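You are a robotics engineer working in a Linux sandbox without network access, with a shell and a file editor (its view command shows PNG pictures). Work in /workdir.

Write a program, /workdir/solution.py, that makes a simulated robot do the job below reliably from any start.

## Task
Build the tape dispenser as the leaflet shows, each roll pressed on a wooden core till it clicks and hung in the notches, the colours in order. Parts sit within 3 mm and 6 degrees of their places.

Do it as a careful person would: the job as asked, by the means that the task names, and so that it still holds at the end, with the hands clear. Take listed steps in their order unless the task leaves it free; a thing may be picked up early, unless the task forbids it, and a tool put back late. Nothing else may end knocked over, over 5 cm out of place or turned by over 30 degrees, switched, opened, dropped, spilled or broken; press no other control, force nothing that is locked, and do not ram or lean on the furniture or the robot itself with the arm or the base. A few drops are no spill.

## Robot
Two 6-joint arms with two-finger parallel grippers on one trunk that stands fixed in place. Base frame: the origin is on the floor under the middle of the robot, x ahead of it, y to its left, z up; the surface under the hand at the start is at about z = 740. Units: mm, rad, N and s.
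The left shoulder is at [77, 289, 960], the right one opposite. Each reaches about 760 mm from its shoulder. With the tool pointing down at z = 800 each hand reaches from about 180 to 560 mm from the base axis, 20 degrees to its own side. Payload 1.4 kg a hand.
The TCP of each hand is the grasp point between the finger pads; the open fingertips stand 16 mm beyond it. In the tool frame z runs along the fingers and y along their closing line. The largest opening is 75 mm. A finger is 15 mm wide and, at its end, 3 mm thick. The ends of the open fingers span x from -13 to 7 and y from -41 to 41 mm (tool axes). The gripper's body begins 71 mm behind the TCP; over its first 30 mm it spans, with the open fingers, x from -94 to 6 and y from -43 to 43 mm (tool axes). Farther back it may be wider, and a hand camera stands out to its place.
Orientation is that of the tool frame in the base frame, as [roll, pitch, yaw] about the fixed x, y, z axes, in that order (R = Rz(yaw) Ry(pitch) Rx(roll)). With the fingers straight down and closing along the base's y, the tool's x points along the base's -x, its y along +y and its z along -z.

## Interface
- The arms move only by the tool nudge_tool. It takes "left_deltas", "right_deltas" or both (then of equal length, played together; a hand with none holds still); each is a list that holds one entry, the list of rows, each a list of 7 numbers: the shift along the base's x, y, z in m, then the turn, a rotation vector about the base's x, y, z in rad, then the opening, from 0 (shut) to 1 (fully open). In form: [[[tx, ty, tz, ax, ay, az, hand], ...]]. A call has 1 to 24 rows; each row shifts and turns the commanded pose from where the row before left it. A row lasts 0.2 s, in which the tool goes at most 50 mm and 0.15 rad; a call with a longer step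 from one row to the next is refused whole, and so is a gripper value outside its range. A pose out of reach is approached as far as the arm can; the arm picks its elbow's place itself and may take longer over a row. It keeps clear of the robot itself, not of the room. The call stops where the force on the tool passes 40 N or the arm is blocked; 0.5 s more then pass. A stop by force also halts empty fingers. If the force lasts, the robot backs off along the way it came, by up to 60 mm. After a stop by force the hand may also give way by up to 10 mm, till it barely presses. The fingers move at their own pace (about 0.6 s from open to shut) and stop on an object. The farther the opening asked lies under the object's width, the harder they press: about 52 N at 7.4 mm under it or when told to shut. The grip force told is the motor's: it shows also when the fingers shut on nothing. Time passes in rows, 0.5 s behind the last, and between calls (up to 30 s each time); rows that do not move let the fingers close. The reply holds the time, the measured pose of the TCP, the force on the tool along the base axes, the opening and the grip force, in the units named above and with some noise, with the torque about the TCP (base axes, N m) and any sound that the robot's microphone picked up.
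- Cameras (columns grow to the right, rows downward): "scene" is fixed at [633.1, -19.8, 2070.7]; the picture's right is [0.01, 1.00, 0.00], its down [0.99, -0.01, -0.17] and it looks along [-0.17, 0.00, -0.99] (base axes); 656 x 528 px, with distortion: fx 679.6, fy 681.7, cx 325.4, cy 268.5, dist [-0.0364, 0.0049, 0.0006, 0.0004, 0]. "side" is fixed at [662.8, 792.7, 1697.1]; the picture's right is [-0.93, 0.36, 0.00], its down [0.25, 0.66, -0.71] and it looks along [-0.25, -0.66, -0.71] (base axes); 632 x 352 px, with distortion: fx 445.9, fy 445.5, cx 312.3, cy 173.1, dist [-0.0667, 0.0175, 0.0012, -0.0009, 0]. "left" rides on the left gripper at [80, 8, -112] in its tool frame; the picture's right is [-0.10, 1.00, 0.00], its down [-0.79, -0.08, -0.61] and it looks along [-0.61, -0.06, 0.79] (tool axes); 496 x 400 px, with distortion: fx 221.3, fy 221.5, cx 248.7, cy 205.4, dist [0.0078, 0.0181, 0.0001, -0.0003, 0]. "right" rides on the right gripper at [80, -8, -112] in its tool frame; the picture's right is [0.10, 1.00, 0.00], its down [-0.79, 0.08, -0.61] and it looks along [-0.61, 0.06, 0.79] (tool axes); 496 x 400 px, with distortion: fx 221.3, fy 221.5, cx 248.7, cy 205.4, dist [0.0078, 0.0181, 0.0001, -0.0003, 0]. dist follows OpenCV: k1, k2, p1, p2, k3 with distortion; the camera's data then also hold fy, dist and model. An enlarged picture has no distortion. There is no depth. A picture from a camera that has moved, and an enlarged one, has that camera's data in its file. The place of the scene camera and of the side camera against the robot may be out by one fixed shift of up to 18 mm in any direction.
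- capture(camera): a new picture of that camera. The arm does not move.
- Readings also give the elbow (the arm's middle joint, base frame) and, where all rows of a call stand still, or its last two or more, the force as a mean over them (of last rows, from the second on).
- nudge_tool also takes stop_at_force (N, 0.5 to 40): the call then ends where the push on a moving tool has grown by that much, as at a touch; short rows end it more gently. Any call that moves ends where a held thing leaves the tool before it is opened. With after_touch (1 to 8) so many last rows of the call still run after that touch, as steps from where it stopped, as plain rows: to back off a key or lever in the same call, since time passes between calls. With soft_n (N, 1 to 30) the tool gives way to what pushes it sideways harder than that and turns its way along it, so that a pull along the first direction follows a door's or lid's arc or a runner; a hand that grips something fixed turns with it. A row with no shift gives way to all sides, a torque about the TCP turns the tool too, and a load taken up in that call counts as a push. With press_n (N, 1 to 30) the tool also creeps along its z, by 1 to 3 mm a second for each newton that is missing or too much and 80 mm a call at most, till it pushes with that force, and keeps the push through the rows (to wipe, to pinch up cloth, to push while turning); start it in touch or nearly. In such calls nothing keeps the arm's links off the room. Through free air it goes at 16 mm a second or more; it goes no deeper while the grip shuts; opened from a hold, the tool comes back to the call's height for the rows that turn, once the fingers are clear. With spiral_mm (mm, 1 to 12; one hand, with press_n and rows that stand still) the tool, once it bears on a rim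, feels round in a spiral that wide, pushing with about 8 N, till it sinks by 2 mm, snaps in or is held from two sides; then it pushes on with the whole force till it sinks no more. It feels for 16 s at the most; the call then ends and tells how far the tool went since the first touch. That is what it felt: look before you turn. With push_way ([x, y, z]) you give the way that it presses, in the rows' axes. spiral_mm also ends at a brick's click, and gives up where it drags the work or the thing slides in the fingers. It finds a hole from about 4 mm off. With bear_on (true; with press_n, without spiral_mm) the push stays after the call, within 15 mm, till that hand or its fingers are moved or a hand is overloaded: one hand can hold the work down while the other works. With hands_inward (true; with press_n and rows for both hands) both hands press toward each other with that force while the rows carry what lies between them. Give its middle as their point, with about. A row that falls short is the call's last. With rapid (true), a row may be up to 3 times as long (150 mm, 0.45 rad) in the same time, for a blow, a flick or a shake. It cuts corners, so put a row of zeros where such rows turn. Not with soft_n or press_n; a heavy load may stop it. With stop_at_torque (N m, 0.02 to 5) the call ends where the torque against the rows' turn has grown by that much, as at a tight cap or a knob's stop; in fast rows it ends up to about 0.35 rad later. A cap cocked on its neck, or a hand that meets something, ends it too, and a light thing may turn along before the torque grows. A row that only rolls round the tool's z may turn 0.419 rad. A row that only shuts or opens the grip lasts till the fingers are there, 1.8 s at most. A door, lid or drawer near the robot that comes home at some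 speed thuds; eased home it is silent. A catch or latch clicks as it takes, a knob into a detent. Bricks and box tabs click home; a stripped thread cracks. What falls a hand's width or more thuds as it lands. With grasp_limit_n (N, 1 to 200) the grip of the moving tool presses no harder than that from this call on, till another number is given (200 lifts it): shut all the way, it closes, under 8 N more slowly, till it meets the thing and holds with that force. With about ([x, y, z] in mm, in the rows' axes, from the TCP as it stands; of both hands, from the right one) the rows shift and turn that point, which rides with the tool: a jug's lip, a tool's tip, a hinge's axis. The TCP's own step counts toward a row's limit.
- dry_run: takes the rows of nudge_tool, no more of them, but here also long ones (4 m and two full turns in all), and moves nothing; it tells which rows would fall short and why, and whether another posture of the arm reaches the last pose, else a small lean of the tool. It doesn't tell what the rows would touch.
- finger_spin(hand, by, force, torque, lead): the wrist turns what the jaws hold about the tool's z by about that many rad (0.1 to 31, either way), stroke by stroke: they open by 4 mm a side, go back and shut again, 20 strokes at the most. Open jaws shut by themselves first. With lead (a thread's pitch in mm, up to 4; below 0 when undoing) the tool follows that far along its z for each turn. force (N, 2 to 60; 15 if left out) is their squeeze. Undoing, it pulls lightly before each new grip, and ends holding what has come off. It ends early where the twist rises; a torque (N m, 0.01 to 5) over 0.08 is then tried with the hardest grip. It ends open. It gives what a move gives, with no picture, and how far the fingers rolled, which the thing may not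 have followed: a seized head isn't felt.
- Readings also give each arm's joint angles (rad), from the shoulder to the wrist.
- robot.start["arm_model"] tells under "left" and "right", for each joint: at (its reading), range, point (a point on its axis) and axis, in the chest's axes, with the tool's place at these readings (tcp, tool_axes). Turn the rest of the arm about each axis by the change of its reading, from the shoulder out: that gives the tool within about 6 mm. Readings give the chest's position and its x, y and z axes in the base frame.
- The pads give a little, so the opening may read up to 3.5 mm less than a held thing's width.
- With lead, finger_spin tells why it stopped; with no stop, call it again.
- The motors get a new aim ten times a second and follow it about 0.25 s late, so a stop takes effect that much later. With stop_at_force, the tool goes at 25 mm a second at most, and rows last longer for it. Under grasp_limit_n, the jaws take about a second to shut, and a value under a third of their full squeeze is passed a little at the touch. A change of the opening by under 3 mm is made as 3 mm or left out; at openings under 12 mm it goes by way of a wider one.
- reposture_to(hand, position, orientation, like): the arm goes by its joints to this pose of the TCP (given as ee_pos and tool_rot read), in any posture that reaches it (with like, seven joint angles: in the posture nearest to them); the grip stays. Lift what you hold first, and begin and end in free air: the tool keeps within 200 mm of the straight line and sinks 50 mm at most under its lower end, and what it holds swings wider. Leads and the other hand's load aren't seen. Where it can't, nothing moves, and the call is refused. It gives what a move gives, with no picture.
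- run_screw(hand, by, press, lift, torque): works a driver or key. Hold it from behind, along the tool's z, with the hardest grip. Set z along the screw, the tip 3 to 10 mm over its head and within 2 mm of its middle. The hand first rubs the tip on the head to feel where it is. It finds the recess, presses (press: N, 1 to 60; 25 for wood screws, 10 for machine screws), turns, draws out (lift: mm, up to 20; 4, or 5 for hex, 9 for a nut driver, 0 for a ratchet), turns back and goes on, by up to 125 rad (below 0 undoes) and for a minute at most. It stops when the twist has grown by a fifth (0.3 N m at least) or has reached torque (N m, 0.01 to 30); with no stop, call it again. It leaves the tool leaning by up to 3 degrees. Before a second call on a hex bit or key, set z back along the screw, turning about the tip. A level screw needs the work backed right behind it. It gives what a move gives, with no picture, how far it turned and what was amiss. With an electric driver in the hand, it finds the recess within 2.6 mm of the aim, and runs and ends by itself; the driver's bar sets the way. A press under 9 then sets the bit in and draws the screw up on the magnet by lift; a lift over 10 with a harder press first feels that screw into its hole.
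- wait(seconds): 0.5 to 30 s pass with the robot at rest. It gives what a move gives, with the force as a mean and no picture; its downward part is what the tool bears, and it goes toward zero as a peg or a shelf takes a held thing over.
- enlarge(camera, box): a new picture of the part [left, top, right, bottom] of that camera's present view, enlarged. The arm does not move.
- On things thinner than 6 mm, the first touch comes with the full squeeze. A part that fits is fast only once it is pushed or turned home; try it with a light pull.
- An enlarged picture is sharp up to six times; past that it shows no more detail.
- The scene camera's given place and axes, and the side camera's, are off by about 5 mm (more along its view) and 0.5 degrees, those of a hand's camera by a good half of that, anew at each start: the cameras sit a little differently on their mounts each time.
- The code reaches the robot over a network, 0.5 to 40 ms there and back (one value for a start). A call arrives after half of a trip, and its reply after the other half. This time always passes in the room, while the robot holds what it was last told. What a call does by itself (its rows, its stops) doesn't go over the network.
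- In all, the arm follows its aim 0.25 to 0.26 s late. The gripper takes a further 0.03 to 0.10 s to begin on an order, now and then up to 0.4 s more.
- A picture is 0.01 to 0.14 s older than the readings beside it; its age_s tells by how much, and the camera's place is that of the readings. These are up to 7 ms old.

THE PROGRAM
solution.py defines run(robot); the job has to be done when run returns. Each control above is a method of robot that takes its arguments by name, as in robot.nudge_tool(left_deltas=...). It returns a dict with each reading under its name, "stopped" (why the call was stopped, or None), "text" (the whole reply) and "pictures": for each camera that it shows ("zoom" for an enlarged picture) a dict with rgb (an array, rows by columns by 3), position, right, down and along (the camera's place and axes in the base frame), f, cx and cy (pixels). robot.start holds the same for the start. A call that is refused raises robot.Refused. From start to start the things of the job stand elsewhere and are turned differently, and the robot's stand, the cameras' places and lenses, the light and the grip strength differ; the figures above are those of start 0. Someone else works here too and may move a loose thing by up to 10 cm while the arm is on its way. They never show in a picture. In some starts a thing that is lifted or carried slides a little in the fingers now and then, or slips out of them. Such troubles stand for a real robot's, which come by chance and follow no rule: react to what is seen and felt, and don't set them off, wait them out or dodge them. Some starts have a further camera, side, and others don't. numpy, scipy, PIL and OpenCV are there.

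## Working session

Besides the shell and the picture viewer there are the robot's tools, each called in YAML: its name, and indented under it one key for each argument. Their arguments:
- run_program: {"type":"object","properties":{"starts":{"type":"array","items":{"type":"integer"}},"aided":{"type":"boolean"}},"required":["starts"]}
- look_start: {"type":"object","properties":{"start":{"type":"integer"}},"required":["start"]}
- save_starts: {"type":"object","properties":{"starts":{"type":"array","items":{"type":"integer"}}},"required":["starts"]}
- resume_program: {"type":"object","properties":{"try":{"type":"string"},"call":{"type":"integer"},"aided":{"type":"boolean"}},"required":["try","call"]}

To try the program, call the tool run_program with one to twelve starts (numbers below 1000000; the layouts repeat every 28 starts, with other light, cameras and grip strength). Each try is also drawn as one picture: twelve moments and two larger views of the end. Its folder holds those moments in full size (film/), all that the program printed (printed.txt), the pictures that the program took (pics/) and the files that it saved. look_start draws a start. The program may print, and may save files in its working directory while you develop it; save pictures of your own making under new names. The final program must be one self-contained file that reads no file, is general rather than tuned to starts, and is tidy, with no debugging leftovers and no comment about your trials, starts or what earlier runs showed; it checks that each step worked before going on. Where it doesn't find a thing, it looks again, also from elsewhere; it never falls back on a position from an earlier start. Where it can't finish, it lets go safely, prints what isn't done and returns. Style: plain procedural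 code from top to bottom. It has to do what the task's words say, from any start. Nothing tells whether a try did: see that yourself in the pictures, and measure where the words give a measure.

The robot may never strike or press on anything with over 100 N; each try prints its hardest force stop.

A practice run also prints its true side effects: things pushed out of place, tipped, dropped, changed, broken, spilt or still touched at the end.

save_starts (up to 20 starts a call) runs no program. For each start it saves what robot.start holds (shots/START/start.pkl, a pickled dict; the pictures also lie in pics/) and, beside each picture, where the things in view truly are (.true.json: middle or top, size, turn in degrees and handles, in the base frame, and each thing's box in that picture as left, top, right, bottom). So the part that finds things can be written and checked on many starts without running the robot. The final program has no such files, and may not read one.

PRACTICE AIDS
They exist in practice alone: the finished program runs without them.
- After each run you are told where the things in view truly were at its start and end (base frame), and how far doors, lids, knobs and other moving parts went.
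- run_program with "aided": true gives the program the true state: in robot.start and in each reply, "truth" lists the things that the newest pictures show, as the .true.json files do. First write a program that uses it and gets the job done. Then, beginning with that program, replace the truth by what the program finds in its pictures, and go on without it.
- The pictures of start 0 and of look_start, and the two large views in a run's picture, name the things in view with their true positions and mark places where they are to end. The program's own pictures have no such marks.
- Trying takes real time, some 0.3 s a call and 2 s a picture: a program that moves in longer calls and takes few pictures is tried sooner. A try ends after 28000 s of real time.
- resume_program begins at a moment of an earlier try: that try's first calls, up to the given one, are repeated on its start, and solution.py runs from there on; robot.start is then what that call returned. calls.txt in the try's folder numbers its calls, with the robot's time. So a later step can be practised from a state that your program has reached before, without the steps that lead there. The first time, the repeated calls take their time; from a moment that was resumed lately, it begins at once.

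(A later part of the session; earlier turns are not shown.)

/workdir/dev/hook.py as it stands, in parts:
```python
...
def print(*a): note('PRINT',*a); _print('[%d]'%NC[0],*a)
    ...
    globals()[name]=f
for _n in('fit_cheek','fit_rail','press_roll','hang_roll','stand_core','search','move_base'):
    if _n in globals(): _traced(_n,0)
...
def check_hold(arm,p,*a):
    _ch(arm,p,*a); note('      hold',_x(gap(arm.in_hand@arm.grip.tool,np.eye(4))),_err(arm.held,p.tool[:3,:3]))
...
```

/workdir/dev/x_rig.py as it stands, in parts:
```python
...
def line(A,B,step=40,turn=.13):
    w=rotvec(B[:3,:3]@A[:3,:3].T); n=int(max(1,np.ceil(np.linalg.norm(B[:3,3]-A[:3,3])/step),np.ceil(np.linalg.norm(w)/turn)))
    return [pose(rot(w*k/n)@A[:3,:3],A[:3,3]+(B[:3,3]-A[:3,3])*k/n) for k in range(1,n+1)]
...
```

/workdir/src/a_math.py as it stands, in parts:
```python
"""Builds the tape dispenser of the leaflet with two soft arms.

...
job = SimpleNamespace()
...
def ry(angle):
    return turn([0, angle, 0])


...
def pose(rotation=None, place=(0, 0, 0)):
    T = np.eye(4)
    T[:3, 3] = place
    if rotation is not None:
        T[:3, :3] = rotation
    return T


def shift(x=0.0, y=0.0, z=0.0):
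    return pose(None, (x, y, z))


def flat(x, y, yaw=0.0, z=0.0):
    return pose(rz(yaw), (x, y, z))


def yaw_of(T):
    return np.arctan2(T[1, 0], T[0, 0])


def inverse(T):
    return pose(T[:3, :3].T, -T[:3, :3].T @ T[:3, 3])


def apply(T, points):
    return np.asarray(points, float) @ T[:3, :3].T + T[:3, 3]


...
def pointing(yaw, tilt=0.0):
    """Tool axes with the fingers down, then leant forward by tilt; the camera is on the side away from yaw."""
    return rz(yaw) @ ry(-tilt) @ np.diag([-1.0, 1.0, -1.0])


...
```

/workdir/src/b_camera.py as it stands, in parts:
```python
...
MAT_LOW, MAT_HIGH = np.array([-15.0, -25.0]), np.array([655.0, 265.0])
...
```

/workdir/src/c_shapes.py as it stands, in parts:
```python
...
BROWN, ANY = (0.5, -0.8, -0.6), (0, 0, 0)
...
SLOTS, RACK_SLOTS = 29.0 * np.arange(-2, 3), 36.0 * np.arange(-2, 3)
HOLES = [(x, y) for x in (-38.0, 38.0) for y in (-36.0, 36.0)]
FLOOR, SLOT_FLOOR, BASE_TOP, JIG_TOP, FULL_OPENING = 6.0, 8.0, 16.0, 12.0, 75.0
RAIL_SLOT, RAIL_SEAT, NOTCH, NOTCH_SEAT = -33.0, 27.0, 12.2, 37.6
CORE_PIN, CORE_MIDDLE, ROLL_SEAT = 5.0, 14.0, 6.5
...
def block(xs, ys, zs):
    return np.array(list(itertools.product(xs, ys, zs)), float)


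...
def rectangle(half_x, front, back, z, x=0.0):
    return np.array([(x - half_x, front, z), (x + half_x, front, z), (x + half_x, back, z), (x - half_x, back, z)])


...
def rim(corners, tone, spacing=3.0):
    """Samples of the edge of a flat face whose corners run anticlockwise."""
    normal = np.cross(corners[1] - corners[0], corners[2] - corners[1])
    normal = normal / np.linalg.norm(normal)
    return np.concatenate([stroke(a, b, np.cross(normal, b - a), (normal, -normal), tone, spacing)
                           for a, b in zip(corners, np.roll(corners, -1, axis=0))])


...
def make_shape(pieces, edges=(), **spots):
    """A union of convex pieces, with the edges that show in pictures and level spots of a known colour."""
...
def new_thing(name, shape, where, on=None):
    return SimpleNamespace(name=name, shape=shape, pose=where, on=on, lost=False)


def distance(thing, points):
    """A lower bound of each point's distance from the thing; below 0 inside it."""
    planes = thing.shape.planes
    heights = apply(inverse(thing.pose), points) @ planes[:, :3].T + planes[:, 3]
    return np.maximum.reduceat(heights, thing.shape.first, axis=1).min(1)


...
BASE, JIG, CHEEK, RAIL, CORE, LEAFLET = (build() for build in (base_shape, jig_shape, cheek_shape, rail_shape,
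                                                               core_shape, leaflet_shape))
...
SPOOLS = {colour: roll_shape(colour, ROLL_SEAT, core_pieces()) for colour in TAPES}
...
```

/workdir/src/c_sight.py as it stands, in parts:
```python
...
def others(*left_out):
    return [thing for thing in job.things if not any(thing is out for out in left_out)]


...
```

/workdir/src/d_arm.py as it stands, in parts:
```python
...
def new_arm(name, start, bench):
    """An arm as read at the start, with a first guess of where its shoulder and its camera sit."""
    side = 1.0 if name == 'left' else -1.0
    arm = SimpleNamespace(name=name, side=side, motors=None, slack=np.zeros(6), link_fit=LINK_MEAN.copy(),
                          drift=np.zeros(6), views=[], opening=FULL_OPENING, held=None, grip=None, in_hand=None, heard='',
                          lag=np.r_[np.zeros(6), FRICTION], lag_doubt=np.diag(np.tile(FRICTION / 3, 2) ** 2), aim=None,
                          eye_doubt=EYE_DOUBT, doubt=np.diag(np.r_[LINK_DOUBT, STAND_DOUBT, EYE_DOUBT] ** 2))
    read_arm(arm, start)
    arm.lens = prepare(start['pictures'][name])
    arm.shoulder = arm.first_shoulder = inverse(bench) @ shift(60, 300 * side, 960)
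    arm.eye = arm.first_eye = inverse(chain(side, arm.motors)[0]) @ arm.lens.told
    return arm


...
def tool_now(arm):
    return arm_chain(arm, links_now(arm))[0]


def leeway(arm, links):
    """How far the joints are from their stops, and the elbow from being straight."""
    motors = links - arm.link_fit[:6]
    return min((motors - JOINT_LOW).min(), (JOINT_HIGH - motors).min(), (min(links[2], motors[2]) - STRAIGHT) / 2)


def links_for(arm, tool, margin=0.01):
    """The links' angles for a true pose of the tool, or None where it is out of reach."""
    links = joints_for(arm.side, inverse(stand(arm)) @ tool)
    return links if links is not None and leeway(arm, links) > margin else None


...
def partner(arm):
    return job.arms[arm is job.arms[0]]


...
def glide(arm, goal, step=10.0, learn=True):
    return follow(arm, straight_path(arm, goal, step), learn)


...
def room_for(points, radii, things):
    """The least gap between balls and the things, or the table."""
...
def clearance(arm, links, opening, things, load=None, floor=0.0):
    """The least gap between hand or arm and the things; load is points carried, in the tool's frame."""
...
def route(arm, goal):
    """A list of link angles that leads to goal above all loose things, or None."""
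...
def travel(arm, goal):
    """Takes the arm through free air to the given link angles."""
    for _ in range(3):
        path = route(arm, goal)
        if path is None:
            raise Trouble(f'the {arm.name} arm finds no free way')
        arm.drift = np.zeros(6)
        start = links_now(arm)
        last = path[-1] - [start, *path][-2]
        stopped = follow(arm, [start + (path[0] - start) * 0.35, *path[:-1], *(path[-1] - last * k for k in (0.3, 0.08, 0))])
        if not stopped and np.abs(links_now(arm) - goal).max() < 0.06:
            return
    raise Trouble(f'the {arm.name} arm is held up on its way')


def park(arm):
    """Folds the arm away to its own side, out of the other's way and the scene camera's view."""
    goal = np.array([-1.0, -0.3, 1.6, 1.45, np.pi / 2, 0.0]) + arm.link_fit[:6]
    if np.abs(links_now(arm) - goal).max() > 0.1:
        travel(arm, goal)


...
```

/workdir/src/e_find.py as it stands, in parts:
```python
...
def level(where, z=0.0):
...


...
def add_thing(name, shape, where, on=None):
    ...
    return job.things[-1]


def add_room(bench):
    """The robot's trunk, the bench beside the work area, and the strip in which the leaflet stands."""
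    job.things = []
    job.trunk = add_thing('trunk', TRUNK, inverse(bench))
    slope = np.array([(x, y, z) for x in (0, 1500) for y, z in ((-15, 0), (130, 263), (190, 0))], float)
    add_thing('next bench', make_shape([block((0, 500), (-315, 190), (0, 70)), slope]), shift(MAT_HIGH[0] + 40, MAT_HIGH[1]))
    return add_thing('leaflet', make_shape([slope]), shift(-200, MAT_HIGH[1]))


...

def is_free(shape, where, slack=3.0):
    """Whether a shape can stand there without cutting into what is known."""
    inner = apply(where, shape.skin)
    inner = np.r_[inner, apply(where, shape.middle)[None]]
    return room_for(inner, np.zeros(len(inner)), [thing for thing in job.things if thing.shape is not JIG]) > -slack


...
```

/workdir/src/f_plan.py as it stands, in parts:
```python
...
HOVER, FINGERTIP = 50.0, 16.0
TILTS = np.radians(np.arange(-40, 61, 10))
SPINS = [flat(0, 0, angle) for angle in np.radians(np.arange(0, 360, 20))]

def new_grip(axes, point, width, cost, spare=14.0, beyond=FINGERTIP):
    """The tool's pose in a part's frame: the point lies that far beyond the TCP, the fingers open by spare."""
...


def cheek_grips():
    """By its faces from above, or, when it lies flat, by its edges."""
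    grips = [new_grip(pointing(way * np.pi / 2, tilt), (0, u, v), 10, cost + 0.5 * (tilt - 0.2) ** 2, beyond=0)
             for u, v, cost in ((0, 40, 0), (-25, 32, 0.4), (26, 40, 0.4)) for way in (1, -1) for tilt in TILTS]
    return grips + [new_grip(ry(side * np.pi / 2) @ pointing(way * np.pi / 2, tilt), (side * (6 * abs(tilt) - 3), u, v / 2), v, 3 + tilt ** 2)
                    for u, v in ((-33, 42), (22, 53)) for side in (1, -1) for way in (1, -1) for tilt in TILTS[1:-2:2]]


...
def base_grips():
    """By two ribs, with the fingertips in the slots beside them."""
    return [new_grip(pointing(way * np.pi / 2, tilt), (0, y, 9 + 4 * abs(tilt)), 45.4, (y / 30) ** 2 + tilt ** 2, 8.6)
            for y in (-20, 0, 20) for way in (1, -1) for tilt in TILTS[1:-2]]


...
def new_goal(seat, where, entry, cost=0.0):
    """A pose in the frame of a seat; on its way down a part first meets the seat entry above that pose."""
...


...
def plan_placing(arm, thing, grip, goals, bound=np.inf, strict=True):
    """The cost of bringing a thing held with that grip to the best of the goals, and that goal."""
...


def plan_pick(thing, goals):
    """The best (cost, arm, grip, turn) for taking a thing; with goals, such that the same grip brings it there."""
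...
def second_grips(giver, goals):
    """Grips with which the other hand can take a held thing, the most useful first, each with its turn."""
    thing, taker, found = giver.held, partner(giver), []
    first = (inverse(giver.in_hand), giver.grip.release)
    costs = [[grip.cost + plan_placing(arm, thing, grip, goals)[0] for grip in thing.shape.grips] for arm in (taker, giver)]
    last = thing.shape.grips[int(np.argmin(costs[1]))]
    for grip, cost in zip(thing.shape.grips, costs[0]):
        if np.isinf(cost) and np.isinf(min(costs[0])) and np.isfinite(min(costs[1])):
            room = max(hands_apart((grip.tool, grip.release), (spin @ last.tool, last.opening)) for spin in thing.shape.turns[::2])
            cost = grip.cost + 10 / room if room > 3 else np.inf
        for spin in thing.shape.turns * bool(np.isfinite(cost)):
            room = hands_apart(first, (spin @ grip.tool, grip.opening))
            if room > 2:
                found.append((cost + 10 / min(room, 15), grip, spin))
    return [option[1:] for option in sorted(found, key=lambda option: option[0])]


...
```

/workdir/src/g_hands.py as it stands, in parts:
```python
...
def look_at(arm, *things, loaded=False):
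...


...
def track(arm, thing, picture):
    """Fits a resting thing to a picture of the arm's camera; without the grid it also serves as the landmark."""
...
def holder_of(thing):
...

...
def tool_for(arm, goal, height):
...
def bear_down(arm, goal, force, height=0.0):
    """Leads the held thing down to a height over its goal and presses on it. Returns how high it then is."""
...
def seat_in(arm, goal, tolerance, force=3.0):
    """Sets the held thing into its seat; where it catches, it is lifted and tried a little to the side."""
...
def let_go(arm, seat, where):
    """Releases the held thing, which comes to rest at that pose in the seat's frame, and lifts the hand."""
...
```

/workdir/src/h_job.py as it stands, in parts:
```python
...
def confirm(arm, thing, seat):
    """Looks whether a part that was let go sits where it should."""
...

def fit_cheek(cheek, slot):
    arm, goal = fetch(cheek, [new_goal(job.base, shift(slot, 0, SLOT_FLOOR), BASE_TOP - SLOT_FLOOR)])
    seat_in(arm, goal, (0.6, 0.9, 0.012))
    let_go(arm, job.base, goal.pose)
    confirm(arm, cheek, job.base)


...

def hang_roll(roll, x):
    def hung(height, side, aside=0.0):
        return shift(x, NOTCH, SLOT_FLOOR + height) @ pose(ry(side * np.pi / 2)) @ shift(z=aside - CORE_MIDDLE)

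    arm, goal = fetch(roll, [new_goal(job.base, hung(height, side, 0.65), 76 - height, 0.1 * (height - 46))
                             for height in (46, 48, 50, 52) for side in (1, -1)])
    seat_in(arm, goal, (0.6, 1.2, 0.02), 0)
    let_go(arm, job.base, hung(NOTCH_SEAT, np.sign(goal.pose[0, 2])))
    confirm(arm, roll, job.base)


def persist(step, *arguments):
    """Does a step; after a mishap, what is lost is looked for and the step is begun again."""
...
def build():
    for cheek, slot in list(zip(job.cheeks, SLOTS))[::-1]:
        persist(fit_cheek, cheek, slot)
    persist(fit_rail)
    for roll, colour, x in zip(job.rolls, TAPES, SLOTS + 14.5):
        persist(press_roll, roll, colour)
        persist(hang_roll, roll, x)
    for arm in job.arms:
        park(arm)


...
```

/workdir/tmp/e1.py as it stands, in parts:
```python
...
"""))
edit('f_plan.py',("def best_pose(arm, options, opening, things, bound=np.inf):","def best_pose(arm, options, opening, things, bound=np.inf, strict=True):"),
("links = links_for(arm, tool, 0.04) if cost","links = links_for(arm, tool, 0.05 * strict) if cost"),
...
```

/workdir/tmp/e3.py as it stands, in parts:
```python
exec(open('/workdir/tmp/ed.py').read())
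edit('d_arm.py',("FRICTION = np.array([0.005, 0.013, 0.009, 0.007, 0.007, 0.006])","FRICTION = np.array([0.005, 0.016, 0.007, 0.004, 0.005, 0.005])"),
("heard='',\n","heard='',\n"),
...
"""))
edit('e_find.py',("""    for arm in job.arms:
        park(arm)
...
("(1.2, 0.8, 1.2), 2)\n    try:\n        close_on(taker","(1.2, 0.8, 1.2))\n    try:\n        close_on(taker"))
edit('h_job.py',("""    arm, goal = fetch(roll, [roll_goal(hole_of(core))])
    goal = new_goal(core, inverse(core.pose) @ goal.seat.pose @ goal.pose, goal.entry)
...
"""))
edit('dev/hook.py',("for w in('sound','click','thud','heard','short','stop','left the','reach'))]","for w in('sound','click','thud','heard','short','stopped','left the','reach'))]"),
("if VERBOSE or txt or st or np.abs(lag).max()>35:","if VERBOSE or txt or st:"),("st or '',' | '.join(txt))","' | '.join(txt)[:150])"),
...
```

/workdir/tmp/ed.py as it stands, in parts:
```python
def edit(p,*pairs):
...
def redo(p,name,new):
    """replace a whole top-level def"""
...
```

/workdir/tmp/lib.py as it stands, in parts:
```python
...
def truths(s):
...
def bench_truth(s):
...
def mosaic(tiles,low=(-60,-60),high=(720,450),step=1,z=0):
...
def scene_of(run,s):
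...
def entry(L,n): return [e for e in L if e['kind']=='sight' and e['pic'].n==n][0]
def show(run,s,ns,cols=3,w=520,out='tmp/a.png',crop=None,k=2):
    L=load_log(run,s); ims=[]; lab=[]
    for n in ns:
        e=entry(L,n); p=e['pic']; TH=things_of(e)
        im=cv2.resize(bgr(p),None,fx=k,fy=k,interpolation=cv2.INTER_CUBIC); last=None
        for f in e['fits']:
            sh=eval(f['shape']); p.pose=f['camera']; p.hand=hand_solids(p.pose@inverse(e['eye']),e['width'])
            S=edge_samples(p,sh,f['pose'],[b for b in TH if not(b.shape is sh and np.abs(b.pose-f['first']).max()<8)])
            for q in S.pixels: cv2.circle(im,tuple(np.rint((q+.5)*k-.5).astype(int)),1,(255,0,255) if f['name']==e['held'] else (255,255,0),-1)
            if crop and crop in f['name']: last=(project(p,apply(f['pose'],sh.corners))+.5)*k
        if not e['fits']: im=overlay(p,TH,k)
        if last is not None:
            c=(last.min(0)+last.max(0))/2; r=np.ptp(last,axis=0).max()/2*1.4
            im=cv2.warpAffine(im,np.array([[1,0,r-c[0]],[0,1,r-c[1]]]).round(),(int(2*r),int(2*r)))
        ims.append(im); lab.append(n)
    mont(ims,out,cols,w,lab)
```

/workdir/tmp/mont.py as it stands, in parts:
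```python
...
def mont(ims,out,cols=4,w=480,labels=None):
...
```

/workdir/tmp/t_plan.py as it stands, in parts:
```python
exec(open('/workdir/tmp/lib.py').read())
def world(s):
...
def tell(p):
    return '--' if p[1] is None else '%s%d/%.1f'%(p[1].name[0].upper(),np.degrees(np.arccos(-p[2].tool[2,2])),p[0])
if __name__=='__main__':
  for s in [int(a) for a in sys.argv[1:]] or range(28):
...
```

```bash
cd /workdir; cat > tmp/far.py <<'EOF'
src=open('/workdir/tmp/t_plan.py').read(); exec(src[:src.index("if __name__")])
for s,nm in((0,'red'),(7,'green'),(12,'red'),(13,'core'),(19,'red'),(6,'green')):
    world(s); th=max([t for t in job.things if nm in t.name],key=lambda t:t.pose[1,3]); arm=job.arms[1]
    print(s,th.name,th.pose[:2,3],'dist',np.linalg.norm(th.pose[:2,3]-arm.shoulder[:2,3]).round(),'shoulder',arm.shoulder[:2,3],'leaflet',[t.pose[:2,3] for t in job.things if t.name=='leaflet'])
    print('   others',[(t['name'],apply(inverse(bench_truth(s)),t['centre']).round(),t.get('size')) for t in truths(s) if apply(inverse(bench_truth(s)),t['centre'])[0]>680 and apply(inverse(bench_truth(s)),t['centre'])[1]>230])
    for tilt in(30,40,45,50,55):
        t=np.radians(tilt); g=new_grip(pointing(0,t),(0,0,(9.5 if nm=='core' else 3)+6*np.sin(t)),48,0,18) ; o=[]
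        for sp in np.radians(np.arange(0,360,10)):
            T=th.pose@flat(0,0,sp)@g.tool; l=links_for(arm,T,-0.06)
            if l is not None:
                c={x.name:clearance(arm,l,66 if nm!='core' else 50,[x]) for x in job.things}; k=min(c,key=c.get); fl=clearance(arm,l,66,[])
                o.append('%d:%.2f/%.0f%s'%(np.degrees(sp+yaw_of(th.pose)),leeway(arm,l),c[k],'' if c[k]>=fl-.01 else k[:4]))
        print('   ',tilt,' '.join(o))
EOF
python tmp/far.py
```

```text
0 red tape roll [583.21 364.16] dist 326.0 shoulder [724.63  70.  ] leaflet [array([309.55, 263.21])]
   others []
    30 10:0.01/-50leaf 20:0.19/-30leaf 29:0.39/-23leaf 40:0.59/-16leaf 50:0.79/-13leaf 59:0.74/-12leaf 70:0.68/-8leaf 80:0.63/-3leaf 90:0.59/3 100:0.56/-3leaf 110:0.54/-8leaf 119:0.54/-11leaf 130:0.55/-11leaf 140:0.58/-11next 150:0.62/-17next 160:0.67/-39next 170:0.73/-62next 180:0.80/-70next 190:0.62/-68next 200:0.41/-45next 210:0.22/-21next 220:0.03/-43wall
    40 20:0.05/-37leaf 29:0.26/-29leaf 40:0.48/-27leaf 50:0.71/-23leaf 59:0.67/-18leaf 70:0.57/-12leaf 80:0.49/-5leaf 90:0.43/3 100:0.39/1leaf 110:0.36/-0leaf 119:0.36/0leaf 130:0.38/-22next 140:0.42/-38next 150:0.48/-38next 160:0.56/-49next 170:0.66/-73next 180:0.74/-82next 190:0.51/-74next 200:0.29/-47next 210:0.08/-35next
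    45 20:-0.03/-43leaf 29:0.18/-35leaf 40:0.41/-32leaf 50:0.66/-24leaf 59:0.64/-20leaf 70:0.53/-14leaf 80:0.43/-6leaf 90:0.36/3 100:0.31/3gree 110:0.29/3 119:0.28/-0next 130:0.31/-25next 140:0.35/-46next 150:0.42/-52next 160:0.51/-54next 170:0.63/-72next 180:0.69/-72next 190:0.45/-72next 200:0.21/-52next 210:-0.00/-37wall
    50 29:0.10/-40leaf 40:0.34/-36leaf 50:0.61/-26leaf 59:0.62/-22leaf 70:0.49/-16leaf 80:0.38/-9jig 90:0.30/-10gree 100:0.24/-12gree 110:0.22/-8gree 119:0.21/-2next 130:0.24/-26next 140:0.29/-48next 150:0.37/-57next 160:0.47/-57next 170:0.60/-57next 180:0.65/-57next 190:0.37/-57next 200:0.13/-57next
    55 29:-0.00/-45leaf 40:0.25/-37leaf 50:0.55/-29leaf 59:0.60/-24leaf 70:0.46/-24jig 80:0.34/-24jig 90:0.25/-12 100:0.19/-25gree 110:0.16/-12 119:0.16/-12 130:0.18/-27next 140:0.24/-42next 150:0.32/-42next 160:0.44/-46next 170:0.59/-57next 180:0.57/-60next 190:0.29/-62next 200:0.03/-53next
7 green tape roll [669.47 358.5 ] dist 328.0 shoulder [825.04  70.  ] leaflet [array([300., 258.])]
   others []
    30 10:-0.04/-20leaf 20:0.14/-26next 29:0.34/-31next 40:0.54/-33next 50:0.74/-38next 59:0.77/-47next 70:0.70/-46next 80:0.65/-40next 90:0.60/-34next 100:0.57/-38next 110:0.55/-45next 119:0.55/-50next 130:0.56/-51next 140:0.58/-50next 150:0.61/-53next 160:0.66/-51next 170:0.72/-57next 180:0.79/-80next 190:0.67/-76next 200:0.47/-69next 210:0.27/-68next 220:0.08/-63next
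    40 20:0.00/-24leaf 29:0.20/-14next 40:0.42/-18next 50:0.65/-25next 59:0.70/-30next 70:0.60/-38next 80:0.52/-37next 90:0.45/-34next 100:0.40/-38next 110:0.37/-45next 119:0.37/-52next 130:0.38/-58next 140:0.42/-59next 150:0.47/-57next 160:0.54/-66next 170:0.64/-68next 180:0.74/-86next 190:0.57/-80next 200:0.34/-75next 210:0.13/-64next 220:-0.06/-65next
    45 29:0.12/-15leaf 40:0.35/-12next 50:0.60/-18next 59:0.68/-25next 70:0.56/-30next 80:0.46/-35next 90:0.38/-34next 100:0.33/-38next 110:0.30/-52next 119:0.29/-52next 130:0.30/-58next 140:0.34/-63next 150:0.41/-61next 160:0.49/-71next 170:0.60/-72next 180:0.73/-75next 190:0.51/-77next 200:0.27/-72next 210:0.05/-68next
    50 29:0.04/-17leaf 40:0.27/-9jig 50:0.54/-12next 59:0.67/-19next 70:0.53/-26next 80:0.41/-29next 90:0.32/-34next 100:0.26/-38next 110:0.23/-57next 119:0.22/-57next 130:0.24/-58next 140:0.28/-60next 150:0.35/-65next 160:0.45/-72next 170:0.57/-73next 180:0.67/-74next 190:0.45/-83next 200:0.19/-79next 210:-0.03/-74next
    55 29:-0.06/-19leaf 40:0.18/-21jig 50:0.47/-24jig 59:0.59/-22red  70:0.50/-27red  80:0.37/-26next 90:0.27/-31next 100:0.21/-37next 110:0.17/-45next 119:0.16/-51next 130:0.18/-57next 140:0.23/-63next 150:0.30/-66next 160:0.41/-74next 170:0.55/-76next 180:0.58/-76next 190:0.37/-88next 200:0.10/-77next
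12 red tape roll [644. 387.] dist 713.0 shoulder [ 605. -325.] leaflet [array([300., 258.])]
   others []
    30 
    40 
    45 
    50 
    55 80:0.09/-12 90:0.10/-12 100:0.04/-20next
13 core [640. 400.] dist 675.0 shoulder [ 655. -275.] leaflet [array([300., 258.])]
   others []
    30 
    40 
    45 70:-0.00/3next 80:0.12/2next 90:0.15/4next 100:0.13/-10next 110:0.05/-30next
    50 59:0.07/-2jig 70:0.20/-2jig 80:0.26/-5red  90:0.28/-5red  100:0.27/-8next 110:0.22/-31next 119:0.12/-59next
    55 59:0.21/-17jig 70:0.30/-5 80:0.35/-16red  90:0.36/-10red  100:0.35/-9next 110:0.31/-32next 119:0.24/-49next 130:0.07/-49next
19 red tape roll [570.48 361.33] dist 398.0 shoulder [774.83  19.8 ] leaflet [array([300., 258.])]
   others []
    30 10:-0.06/-52leaf 20:0.13/-32leaf 29:0.32/-25leaf 40:0.52/-18leaf 50:0.72/-16leaf 59:0.79/-15leaf 70:0.83/-12leaf 80:0.86/-6leaf 90:0.88/1leaf 100:0.89/-6leaf 110:0.87/-11leaf 119:0.86/-14leaf 130:0.86/-14leaf 140:0.88/-13leaf 150:0.89/-15next 160:0.86/-36next 170:0.83/-55next 180:0.80/-57next 190:0.75/-55next 200:0.55/-47next 210:0.35/-24next 220:0.16/-40wall 230:-0.02/-59wall
    40 20:0.00/-39leaf 29:0.20/-32leaf 40:0.42/-30leaf 50:0.65/-26leaf 59:0.82/-21leaf 70:0.88/-16leaf 80:0.84/-8leaf 90:0.76/1leaf 100:0.71/-2leaf 110:0.68/-3leaf 119:0.67/-3leaf 130:0.67/-10next 140:0.70/-30next 150:0.75/-38next 160:0.82/-46next 170:0.89/-66next 180:0.83/-69next 190:0.69/-66next 200:0.46/-50next 210:0.24/-37next 220:0.04/-47wall
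    45 29:0.13/-38leaf 40:0.36/-36leaf 50:0.61/-27leaf 59:0.78/-23leaf 70:0.84/-17leaf 80:0.78/-9leaf 90:0.69/1leaf 100:0.63/0leaf 110:0.60/1leaf 119:0.58/3leaf 130:0.59/-12next 140:0.62/-33next 150:0.68/-50next 160:0.76/-52next 170:0.86/-70next 180:0.79/-72next 190:0.65/-70next 200:0.41/-52next 210:0.17/-35next 220:-0.04/-50wall
    50 29:0.06/-43leaf 40:0.30/-39leaf 50:0.57/-30leaf 59:0.69/-25leaf 70:0.76/-19leaf 80:0.72/-10leaf 90:0.63/-9jig 100:0.56/2leaf 110:0.52/3 119:0.51/3 130:0.52/-14next 140:0.55/-35next 150:0.61/-52next 160:0.70/-57next 170:0.77/-57next 180:0.70/-57next 190:0.62/-57next 200:0.35/-57next 210:0.10/-38wall
    55 29:-0.03/-48leaf 40:0.22/-39leaf 50:0.52/-32leaf 59:0.60/-28leaf 70:0.67/-24jig 80:0.67/-24jig 90:0.57/-13jig 100:0.50/-12 110:0.46/-12 119:0.44/-12 130:0.45/-15next 140:0.49/-36next 150:0.56/-42next 160:0.65/-42next 170:0.69/-46next 180:0.61/-52next 190:0.57/-50next 200:0.27/-43next 210:0.01/-50wall
6 green tape roll [631. 341.] dist 621.0 shoulder [ 555. -275.] leaflet [array([300., 258.])]
   others []
    30 70:0.04/-7next 80:0.07/-2next 90:0.07/3 100:-0.01/-3next
    40 40:0.13/3 50:0.25/3 59:0.31/1next 70:0.35/0next 80:0.37/2next 90:0.36/3 100:0.34/-5next 110:0.29/-20next 119:0.21/-38next 130:0.03/-38next
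    45 29:0.01/-4leaf 40:0.24/3 50:0.34/3 59:0.40/3 70:0.43/3 80:0.45/-4core 90:0.45/-10core 100:0.42/-6next 110:0.38/-21next 119:0.30/-48next 130:0.18/-52next
    50 29:0.15/-10leaf 40:0.32/-9jig 50:0.41/-9jig 59:0.47/-9jig 70:0.50/-9jig 80:0.52/-12core 90:0.51/-20core 100:0.49/-6next 110:0.45/-22next 119:0.38/-50next 130:0.26/-57next 140:-0.04/-57next
    55 29:0.23/-16leaf 40:0.38/-24jig 50:0.46/-24jig 59:0.52/-24jig 70:0.56/-12jig 80:0.57/-16core 90:0.57/-25core 100:0.54/-12 110:0.50/-23next 119:0.43/-42next 130:0.33/-42next 140:0.12/-42next
```

look_start:
  start: 7

```text
time_s: 0.0
left_ee_pos: [296.3, 155.0, 1020.7]
left_tool_rot: [-3.137, 0.0, 3.141]
left_contact_force: [-0.6, 0.6, 0.3]
left_wrist_torque: [0.02, 0.0, -0.02]
left_grip_width: 74.9
left_finger_force: 0.2
left_joint angles: [0.475, 0.176, 0.0, 1.471, 1.492, 1.566, 0.475]
left_elbow: [119.0, 270.2, 1220.1]
right_ee_pos: [261.7, -74.0, 1000.6]
right_tool_rot: [3.131, -0.002, -3.138]
right_contact_force: [0.4, -0.1, 0.3]
right_wrist_torque: [-0.01, -0.01, 0.0]
right_grip_width: 74.9
right_finger_force: 0.0
right_joint angles: [0.738, 0.236, 0.0, 1.48, 1.421, 1.562, 0.737]
right_elbow: [119.9, -245.2, 1217.2]
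chest position: [0.1, 0.0, 960.0]
chest axes: [[1.0, 0.0004, 0.0], [-0.0004, 1.0, 0.0], [0.0, 0.0, 1.0]]
pictures: runs/026_start7/pics/000_scene.png, runs/026_start7/pics/000_right.png, runs/026_start7/pics/000_left.png, runs/026_start7/pics/000_side.png
```

```bash
cd /workdir; cat > tmp/nb.py <<'EOF'
exec(open('/workdir/tmp/lib.py').read())
ims=[];lab=[]
for s in (7,12,13,19,2,5):
    L,T=scene_of('015',s); im=mosaic(T,(430,150),(950,500),.7)
    for x in range(450,950,50):
        cv2.line(im,(int((x-430)/.7),im.shape[0]-8),(int((x-430)/.7),im.shape[0]),(255,0,255),1); cv2.putText(im,str(x),(int((x-430)/.7)-15,im.shape[0]-10),0,.5,(255,0,255),1)
    for y in range(200,500,50): cv2.putText(im,'-'+str(y),(0,im.shape[0]-int((y-150)/.7)+5),0,.5,(255,0,255),1)
    ims.append(im); lab.append(s)
mont(ims,'tmp/a.png',3,560,lab)
for s in range(28):
    I=inverse(bench_truth(s)); o=[(t['name'],apply(I,t['centre']).round().astype(int).tolist(),t.get('size')) for t in truths(s) if not any(k in t['name'] for k in('cheek','roll','core','rail','dispenser'))]
    if s in(0,6,7,12,13): print(s,o)
EOF
python tmp/nb.py
```

```text
0 [('leaflet', [310, 359, 133], [420.0, 193.0, 265.0])]
6 [('front cover', [809, 62, 15], [56.0, 70.0, 2.0])]
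7 [('pink paper block', [727, 215, 15], [56.0, 78.0, 3.0])]
12 [('front cover', [809, 62, 15], [56.0, 70.0, 2.0])]
13 [('front cover', [809, 62, 15], [56.0, 70.0, 2.0])]
```

View /workdir/tmp/a.png

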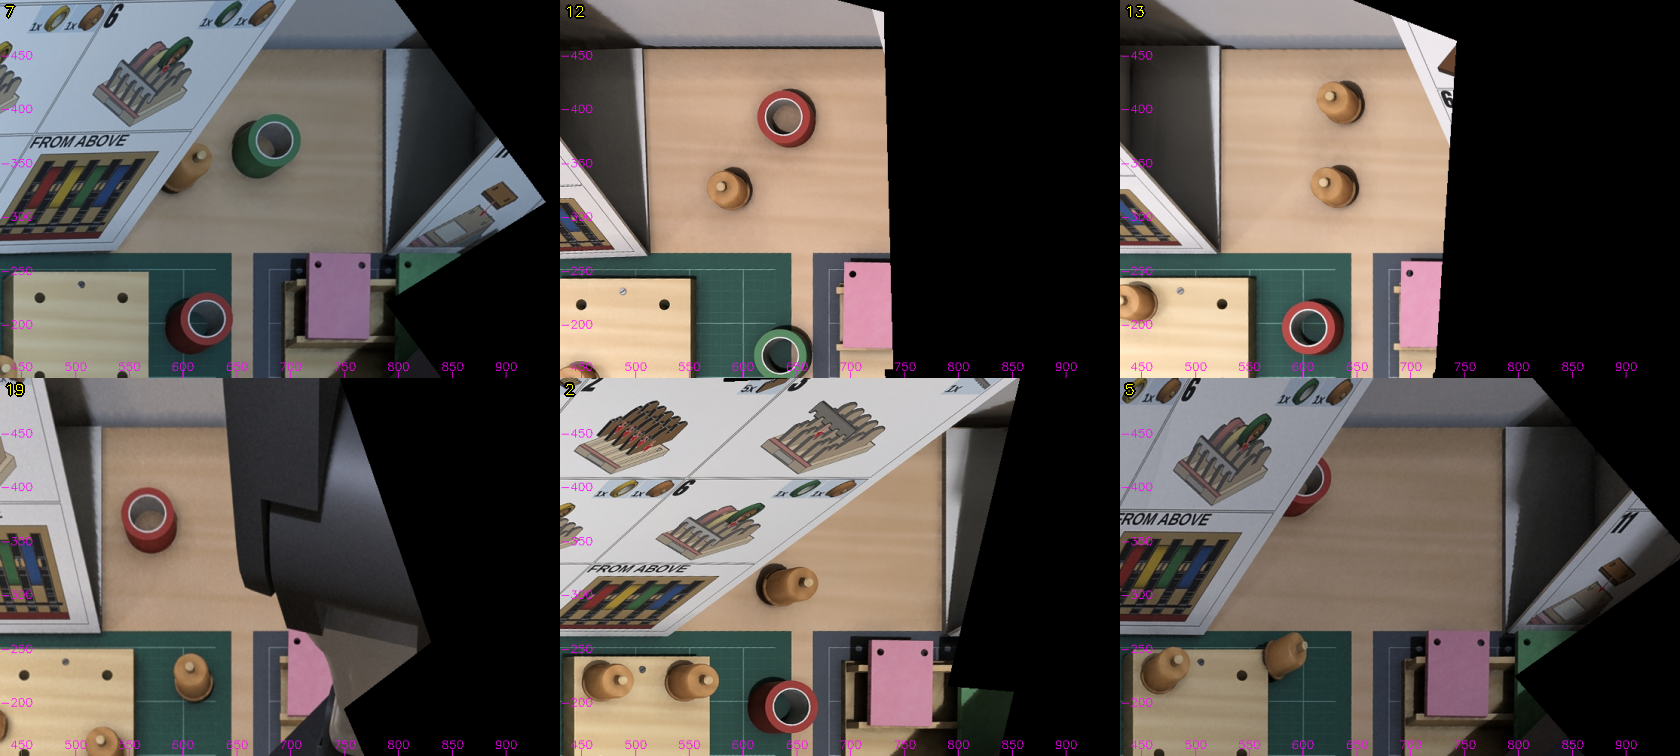

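```bash
cd /workdir; cat > tmp/e4.py <<'EOF'
exec(open('/workdir/tmp/ed.py').read())
edit('e_find.py',("""    add_thing('next bench', make_shape([block((0, 500), (-315, 190), (0, 70)), slope]), shift(MAT_HIGH[0] + 40, MAT_HIGH[1]))
""","""    beside = [block((35, 500), (-315, 0), (0, 32)), block((120, 500), (-315, 0), (0, 70)), slope + (112, 0, 0)]
    add_thing('next bench', make_shape(beside), shift(*MAT_HIGH))
    job.mat = new_thing('mat', None, np.eye(4))
"""))
edit('f_plan.py',("TILTS = np.radians(np.arange(-40, 61, 10))","TILTS = np.radians(np.r_[-40:40:10, 40:61:5])"),
("np.arange(0, 360, 20))]","np.arange(0, 360, 10))]"),("for tilt in TILTS[1:-2:2]]","for tilt in TILTS[1:8:2]]"),("for tilt in TILTS[1:-2]]","for tilt in TILTS[1:9]]"),
("thing.shape.turns[::2])","thing.shape.turns[::4])"),("for spin in thing.shape.turns * bool(np.isfinite(cost)):","for spin in thing.shape.turns[::2] * bool(np.isfinite(cost)):"))
edit('d_arm.py',("        path = route(arm, goal)\n","        path = None if goal is None else route(arm, goal)\n"))
open('/workdir/src/g_hands.py','a').write('''

def set_down(arm, goal):
    """Puts the held thing on the mat."""
    park(partner(arm))
    travel(arm, links_for(arm, tool_for(arm, goal, HOVER), -0.03))
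    check_hold(arm, look_at(arm, arm.held))
    glide(arm, tool_for(arm, goal, 6))
    bear_down(arm, goal, 2)
    let_go(arm, job.mat, level(arm.held.pose))


''')
edit('h_job.py',("def fit_cheek(cheek, slot):","""def frame_parts():
    \"\"\"The cheeks and the rail, in the order of building, each with its goal in the base.\"\"\"
    cheeks = [(cheek, new_goal(job.base, shift(slot, 0, SLOT_FLOOR), BASE_TOP - SLOT_FLOOR)) for cheek, slot in zip(job.cheeks, SLOTS)]
    return cheeks[::-1] + [(job.rail, new_goal(job.base, shift(0, RAIL_SLOT, SLOT_FLOOR + RAIL_SEAT), 42 - RAIL_SEAT))]


def hung(x, height, side, aside=0.0):
    \"\"\"The pose in the base's frame of a roll with its axis that high in the notches; side says where its flange is.\"\"\"
    return shift(x, NOTCH, SLOT_FLOOR + height) @ pose(ry(side * np.pi / 2)) @ shift(z=aside - CORE_MIDDLE)


def hanging_goals(x):
    return [new_goal(job.base, hung(x, height, side, 0.65), 76 - height, 0.1 * (height - 46))
            for height in (46, 48, 50, 52) for side in (1, -1)]


def effort(where):
    \"\"\"How awkward the building would be with the base at that pose; infinite if the hands cannot do it.\"\"\"
    kept, total = [(thing, thing.pose) for thing in job.things], 0.0
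    job.base.pose, spool = where, new_thing('roll', SPOOLS['red'], np.eye(4))
    for part, goal in frame_parts():
        total += plan_pick(part, [goal])[0] if np.isfinite(total) else 0
        part.pose = where @ goal.pose
    for x in (SLOTS[0] + 14.5, SLOTS[-1] - 14.5):
        total += min(plan_placing(arm, spool, grip, hanging_goals(x))[0] for arm in job.arms for grip in spool.shape.grips[-2:])
    for thing, old in kept:
        thing.pose = old
    return total


def place_base():
    \"\"\"Turns the base to face the robot, and shifts it as little as need be, if the hands cannot build it where it lies.\"\"\"
    base = job.base
    if not holder_of(base) and effort(base.pose) < EASY:
        return
    outline_points, options = rim(rectangle(75, -50.5, 50.5, 8), ANY, 6)[:, :3], []
    for x, y, yaw in itertools.product(range(200, 440, 15), range(45, 190, 15), np.radians(np.arange(-45, 46, 15))):
        room = min(distance(thing, apply(flat(x, y, yaw), outline_points)).min() for thing in others(base))
        if room > 6 and is_free(BASE, flat(x, y, yaw), 0, [base]):
            options.append((np.hypot(x - 313, y - 140) / 60 + abs(yaw) + 20 / min(room, 25), flat(x, y, yaw)))
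    goals = [new_goal(job.mat, where, 0, cost + effort(where)) for cost, where in sorted(options, key=lambda option: option[0])[:12]]
    set_down(*fetch(base, goals))
    arm = min(job.arms, key=lambda arm: np.linalg.norm(tool_now(arm)[:3, 3] - base.pose[:3, 3]))
    track(arm, base, look_at(arm, base))


def fit_cheek(cheek, slot):"""))
redo('h_job.py','fit_cheek','''
def fit_part(part, goal):
    """Sets a cheek into its slot, or the rail into the cheeks."""
    arm, goal = fetch(part, [goal])
    seat_in(arm, goal, (0.6, 0.8, 0.011))
    let_go(arm, job.base, goal.pose)
    confirm(arm, part, job.base)
''')
redo('h_job.py','fit_rail','')
redo('h_job.py','hang_roll','''
def hang_roll(roll, x):
    arm, goal = fetch(roll, hanging_goals(x))
    seat_in(arm, goal, (0.6, 1.2, 0.02), 0)
    let_go(arm, job.base, hung(x, NOTCH_SEAT, np.sign(goal.pose[0, 2])))
    confirm(arm, roll, job.base)
''')
edit('h_job.py',("""    for cheek, slot in list(zip(job.cheeks, SLOTS))[::-1]:
        persist(fit_cheek, cheek, slot)
    persist(fit_rail)
""","""    persist(place_base)
    for part, goal in frame_parts():
        persist(fit_part, part, goal)
"""),("the job\n\n","the job\n\nEASY = 9.0\n\n\n"))
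redo('e_find.py','is_free','''
def is_free(shape, where, slack=3.0, left_out=()):
    """Whether a shape can stand there without cutting into what is known."""
    inner = apply(where, np.r_[shape.skin, np.concatenate(list(shape.spots.values()) + [shape.middle[None]])[-1:]])
    things = [thing for thing in others(*left_out) if thing.shape is not JIG]
    return min(room_for(inner + (0, 0, 0.01), np.zeros(len(inner)), things), 0.01) > -slack
'''.replace("np.concatenate(list(shape.spots.values()) + [shape.middle[None]])[-1:]","shape.middle[None]"))
edit('h_job.py',("""    outline_points, options = rim(rectangle(75, -50.5, 50.5, 8), ANY, 6)[:, :3], []
""","""    footprint, options = block(np.linspace(-75, 75, 21), np.linspace(-50.5, 50.5, 15), [8]), []
"""),("outline_points)).min()","footprint)).min()"),("if room > 6 and is_free(BASE, flat(x, y, yaw), 0, [base]):","if room > 6:"))
redo('e_find.py','is_free','''
def is_free(shape, where, slack=3.0):
    """Whether a shape can stand there without cutting into what is known."""
    inner = apply(where, np.r_[shape.skin, shape.middle[None]])
    return room_for(inner, np.zeros(len(inner)), [thing for thing in job.things if thing.shape is not JIG]) > -slack
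''')
edit('dev/hook.py',("('fit_cheek','fit_rail','press_roll','hang_roll','stand_core','search','move_base')","('fit_part','press_roll','hang_roll','stand_core','search','place_base','set_down')"))
EOF
python tmp/e4.py; ./mk.sh dev/hook.py
cat > tmp/t_base.py <<'EOF'
src=open('/workdir/tmp/t_plan.py').read(); exec(src[:src.index("if __name__")])
def fetch(th,goals):
    p=plan_pick(th,goals); g=plan_placing(p[1],th,p[2],goals)[1] if p[1] else None
    print('   ->',tell(p),g and (g.pose[:2,3],np.degrees(yaw_of(g.pose)).round(),round(effort(g.pose),1)),[round(g.cost,1) for g in goals]); raise Trouble
for s in [int(a) for a in sys.argv[1:]]:
    t0=time.time(); world(s); print(s,job.base.pose[:2,3].round(),np.degrees(yaw_of(job.base.pose)).round(),'effort %.1f'%effort(job.base.pose),'rolls',[tell(plan_pick(c,[new_goal(job.jig,shift(*h,13.5),16) for h in HOLES])) for c in job.rolls+job.cores if c.pose[1,3]>300])
    try: place_base()
    except Trouble: print('   %.0fs'%(time.time()-t0))
EOF
(python tmp/t_base.py $(seq 0 13) > tmp/p1.txt &  python tmp/t_base.py $(seq 14 27) > tmp/p2.txt; wait); cat tmp/p1.txt tmp/p2.txt
```

```text
0 [306. 169.] -1.0 effort 1.5 rolls ['R19/0.3']
1 [315. 170.] 0.0 effort 3.7 rolls ['R10/0.0']
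2 [288. 135.] 69.0 effort inf rolls ['R0/0.0']
   -> -- None [np.float64(3.9), np.float64(4.4), np.float64(3.9), np.float64(4.2), np.float64(4.6), np.float64(4.1), np.float64(4.1), np.float64(4.9), np.float64(4.9), np.float64(4.9), np.float64(4.8), np.float64(4.3)]
   13s
3 [309. 172.] -3.0 effort 3.8 rolls ['R0/0.1']
4 [331. 129.] -79.0 effort inf rolls ['R29/0.1', 'R0/0.0']
   -> -- None [np.float64(3.6), np.float64(3.8), np.float64(4.2), np.float64(4.3), np.float64(3.7), np.float64(3.8), np.float64(4.0), np.float64(4.1), np.float64(4.2), np.float64(4.4), np.float64(4.5), np.float64(4.1)]
   14s
5 [316. 179.] -11.0 effort 3.6 rolls ['R29/0.4']
6 [315. 170.] 0.0 effort 2.1 rolls ['R40/0.6']
7 [282.  59.] 99.0 effort 3.9 rolls ['R10/0.2', 'R10/0.0']
8 [326. 169.] 0.0 effort 3.3 rolls []
9 [273. 153.] -102.0 effort inf rolls ['R0/0.0']
   -> -- None [np.float64(5.2), np.float64(inf), np.float64(5.4), np.float64(5.3), np.float64(5.7), np.float64(5.7), np.float64(5.5), np.float64(inf), np.float64(6.2), np.float64(inf), np.float64(5.7), np.float64(5.8)]
   10s
10 [336. 184.] -5.0 effort 1.8 rolls ['R29/0.5']
11 [307.  96.] 9.0 effort 3.3 rolls ['R19/0.1']
12 [317. 140.] 133.0 effort inf rolls ['--', 'R45/0.3']
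   -> -- None [np.float64(3.1), np.float64(3.0), np.float64(3.5), np.float64(3.4), np.float64(3.1), np.float64(3.0), np.float64(3.4), np.float64(3.6), np.float64(3.5), np.float64(4.2), np.float64(3.9), np.float64(3.8)]
   12s
13 [298. 164.] 13.0 effort 1.6 rolls ['R45/0.6', 'R29/0.2']
14 [312. 135.] 128.0 effort inf rolls ['R0/0.1']
   -> -- None [np.float64(3.6), np.float64(3.8), np.float64(4.2), np.float64(4.3), np.float64(3.7), np.float64(3.8), np.float64(4.0), np.float64(4.1), np.float64(4.2), np.float64(4.4), np.float64(4.5), np.float64(4.1)]
   13s
15 [307.  64.] -52.0 effort 2.2 rolls ['R10/0.2']
16 [342.  95.] 91.0 effort inf rolls []
   -> -- None [np.float64(2.9), np.float64(3.1), np.float64(3.3), np.float64(3.4), np.float64(3.5), np.float64(3.7), np.float64(3.8), np.float64(3.5), np.float64(3.5), np.float64(3.5), np.float64(3.6), np.float64(3.7)]
   11s
17 [322.  49.] 99.0 effort inf rolls ['R0/0.2']
   -> -- None [np.float64(5.0), np.float64(5.5), np.float64(5.7), np.float64(5.7), np.float64(5.7), np.float64(5.7), np.float64(5.7), np.float64(5.8), np.float64(5.8), np.float64(5.8), np.float64(5.8), np.float64(5.8)]
   12s
18 [327. 182.] 7.0 effort 2.5 rolls ['R0/0.2']
19 [306. 145.] -103.0 effort inf rolls ['R29/0.5']
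   -> -- None [np.float64(3.8), np.float64(4.3), np.float64(3.8), np.float64(4.2), np.float64(4.6), np.float64(4.6), np.float64(4.0), np.float64(4.1), np.float64(4.9), np.float64(4.9), np.float64(4.8), np.float64(4.4)]
   13s
20 [309. 165.] 1.0 effort 2.4 rolls []
21 [294. 171.] -2.0 effort 1.5 rolls []
22 [290. 150.] -96.0 effort inf rolls []
   -> -- None [np.float64(3.8), np.float64(4.2), np.float64(4.3), np.float64(3.8), np.float64(3.8), np.float64(4.0), np.float64(4.1), np.float64(4.2), np.float64(4.4), np.float64(4.5), np.float64(4.1), np.float64(4.5)]
   13s
23 [325. 182.] 9.0 effort 3.3 rolls []
24 [319. 190.] 3.0 effort 2.0 rolls ['R0/0.0']
25 [302. 185.] -3.0 effort 3.4 rolls ['R10/0.0', 'R0/0.0']
26 [301. 144.] 95.0 effort inf rolls ['R0/0.2']
   -> -- None [np.float64(3.0), np.float64(3.1), np.float64(3.1), np.float64(3.1), np.float64(3.3), np.float64(3.3), np.float64(3.4), np.float64(3.9), np.float64(3.4), np.float64(3.5), np.float64(3.5), np.float64(3.5)]
   11s
27 [334. 178.] 6.0 effort 1.1 rolls ['R19/0.3']
```

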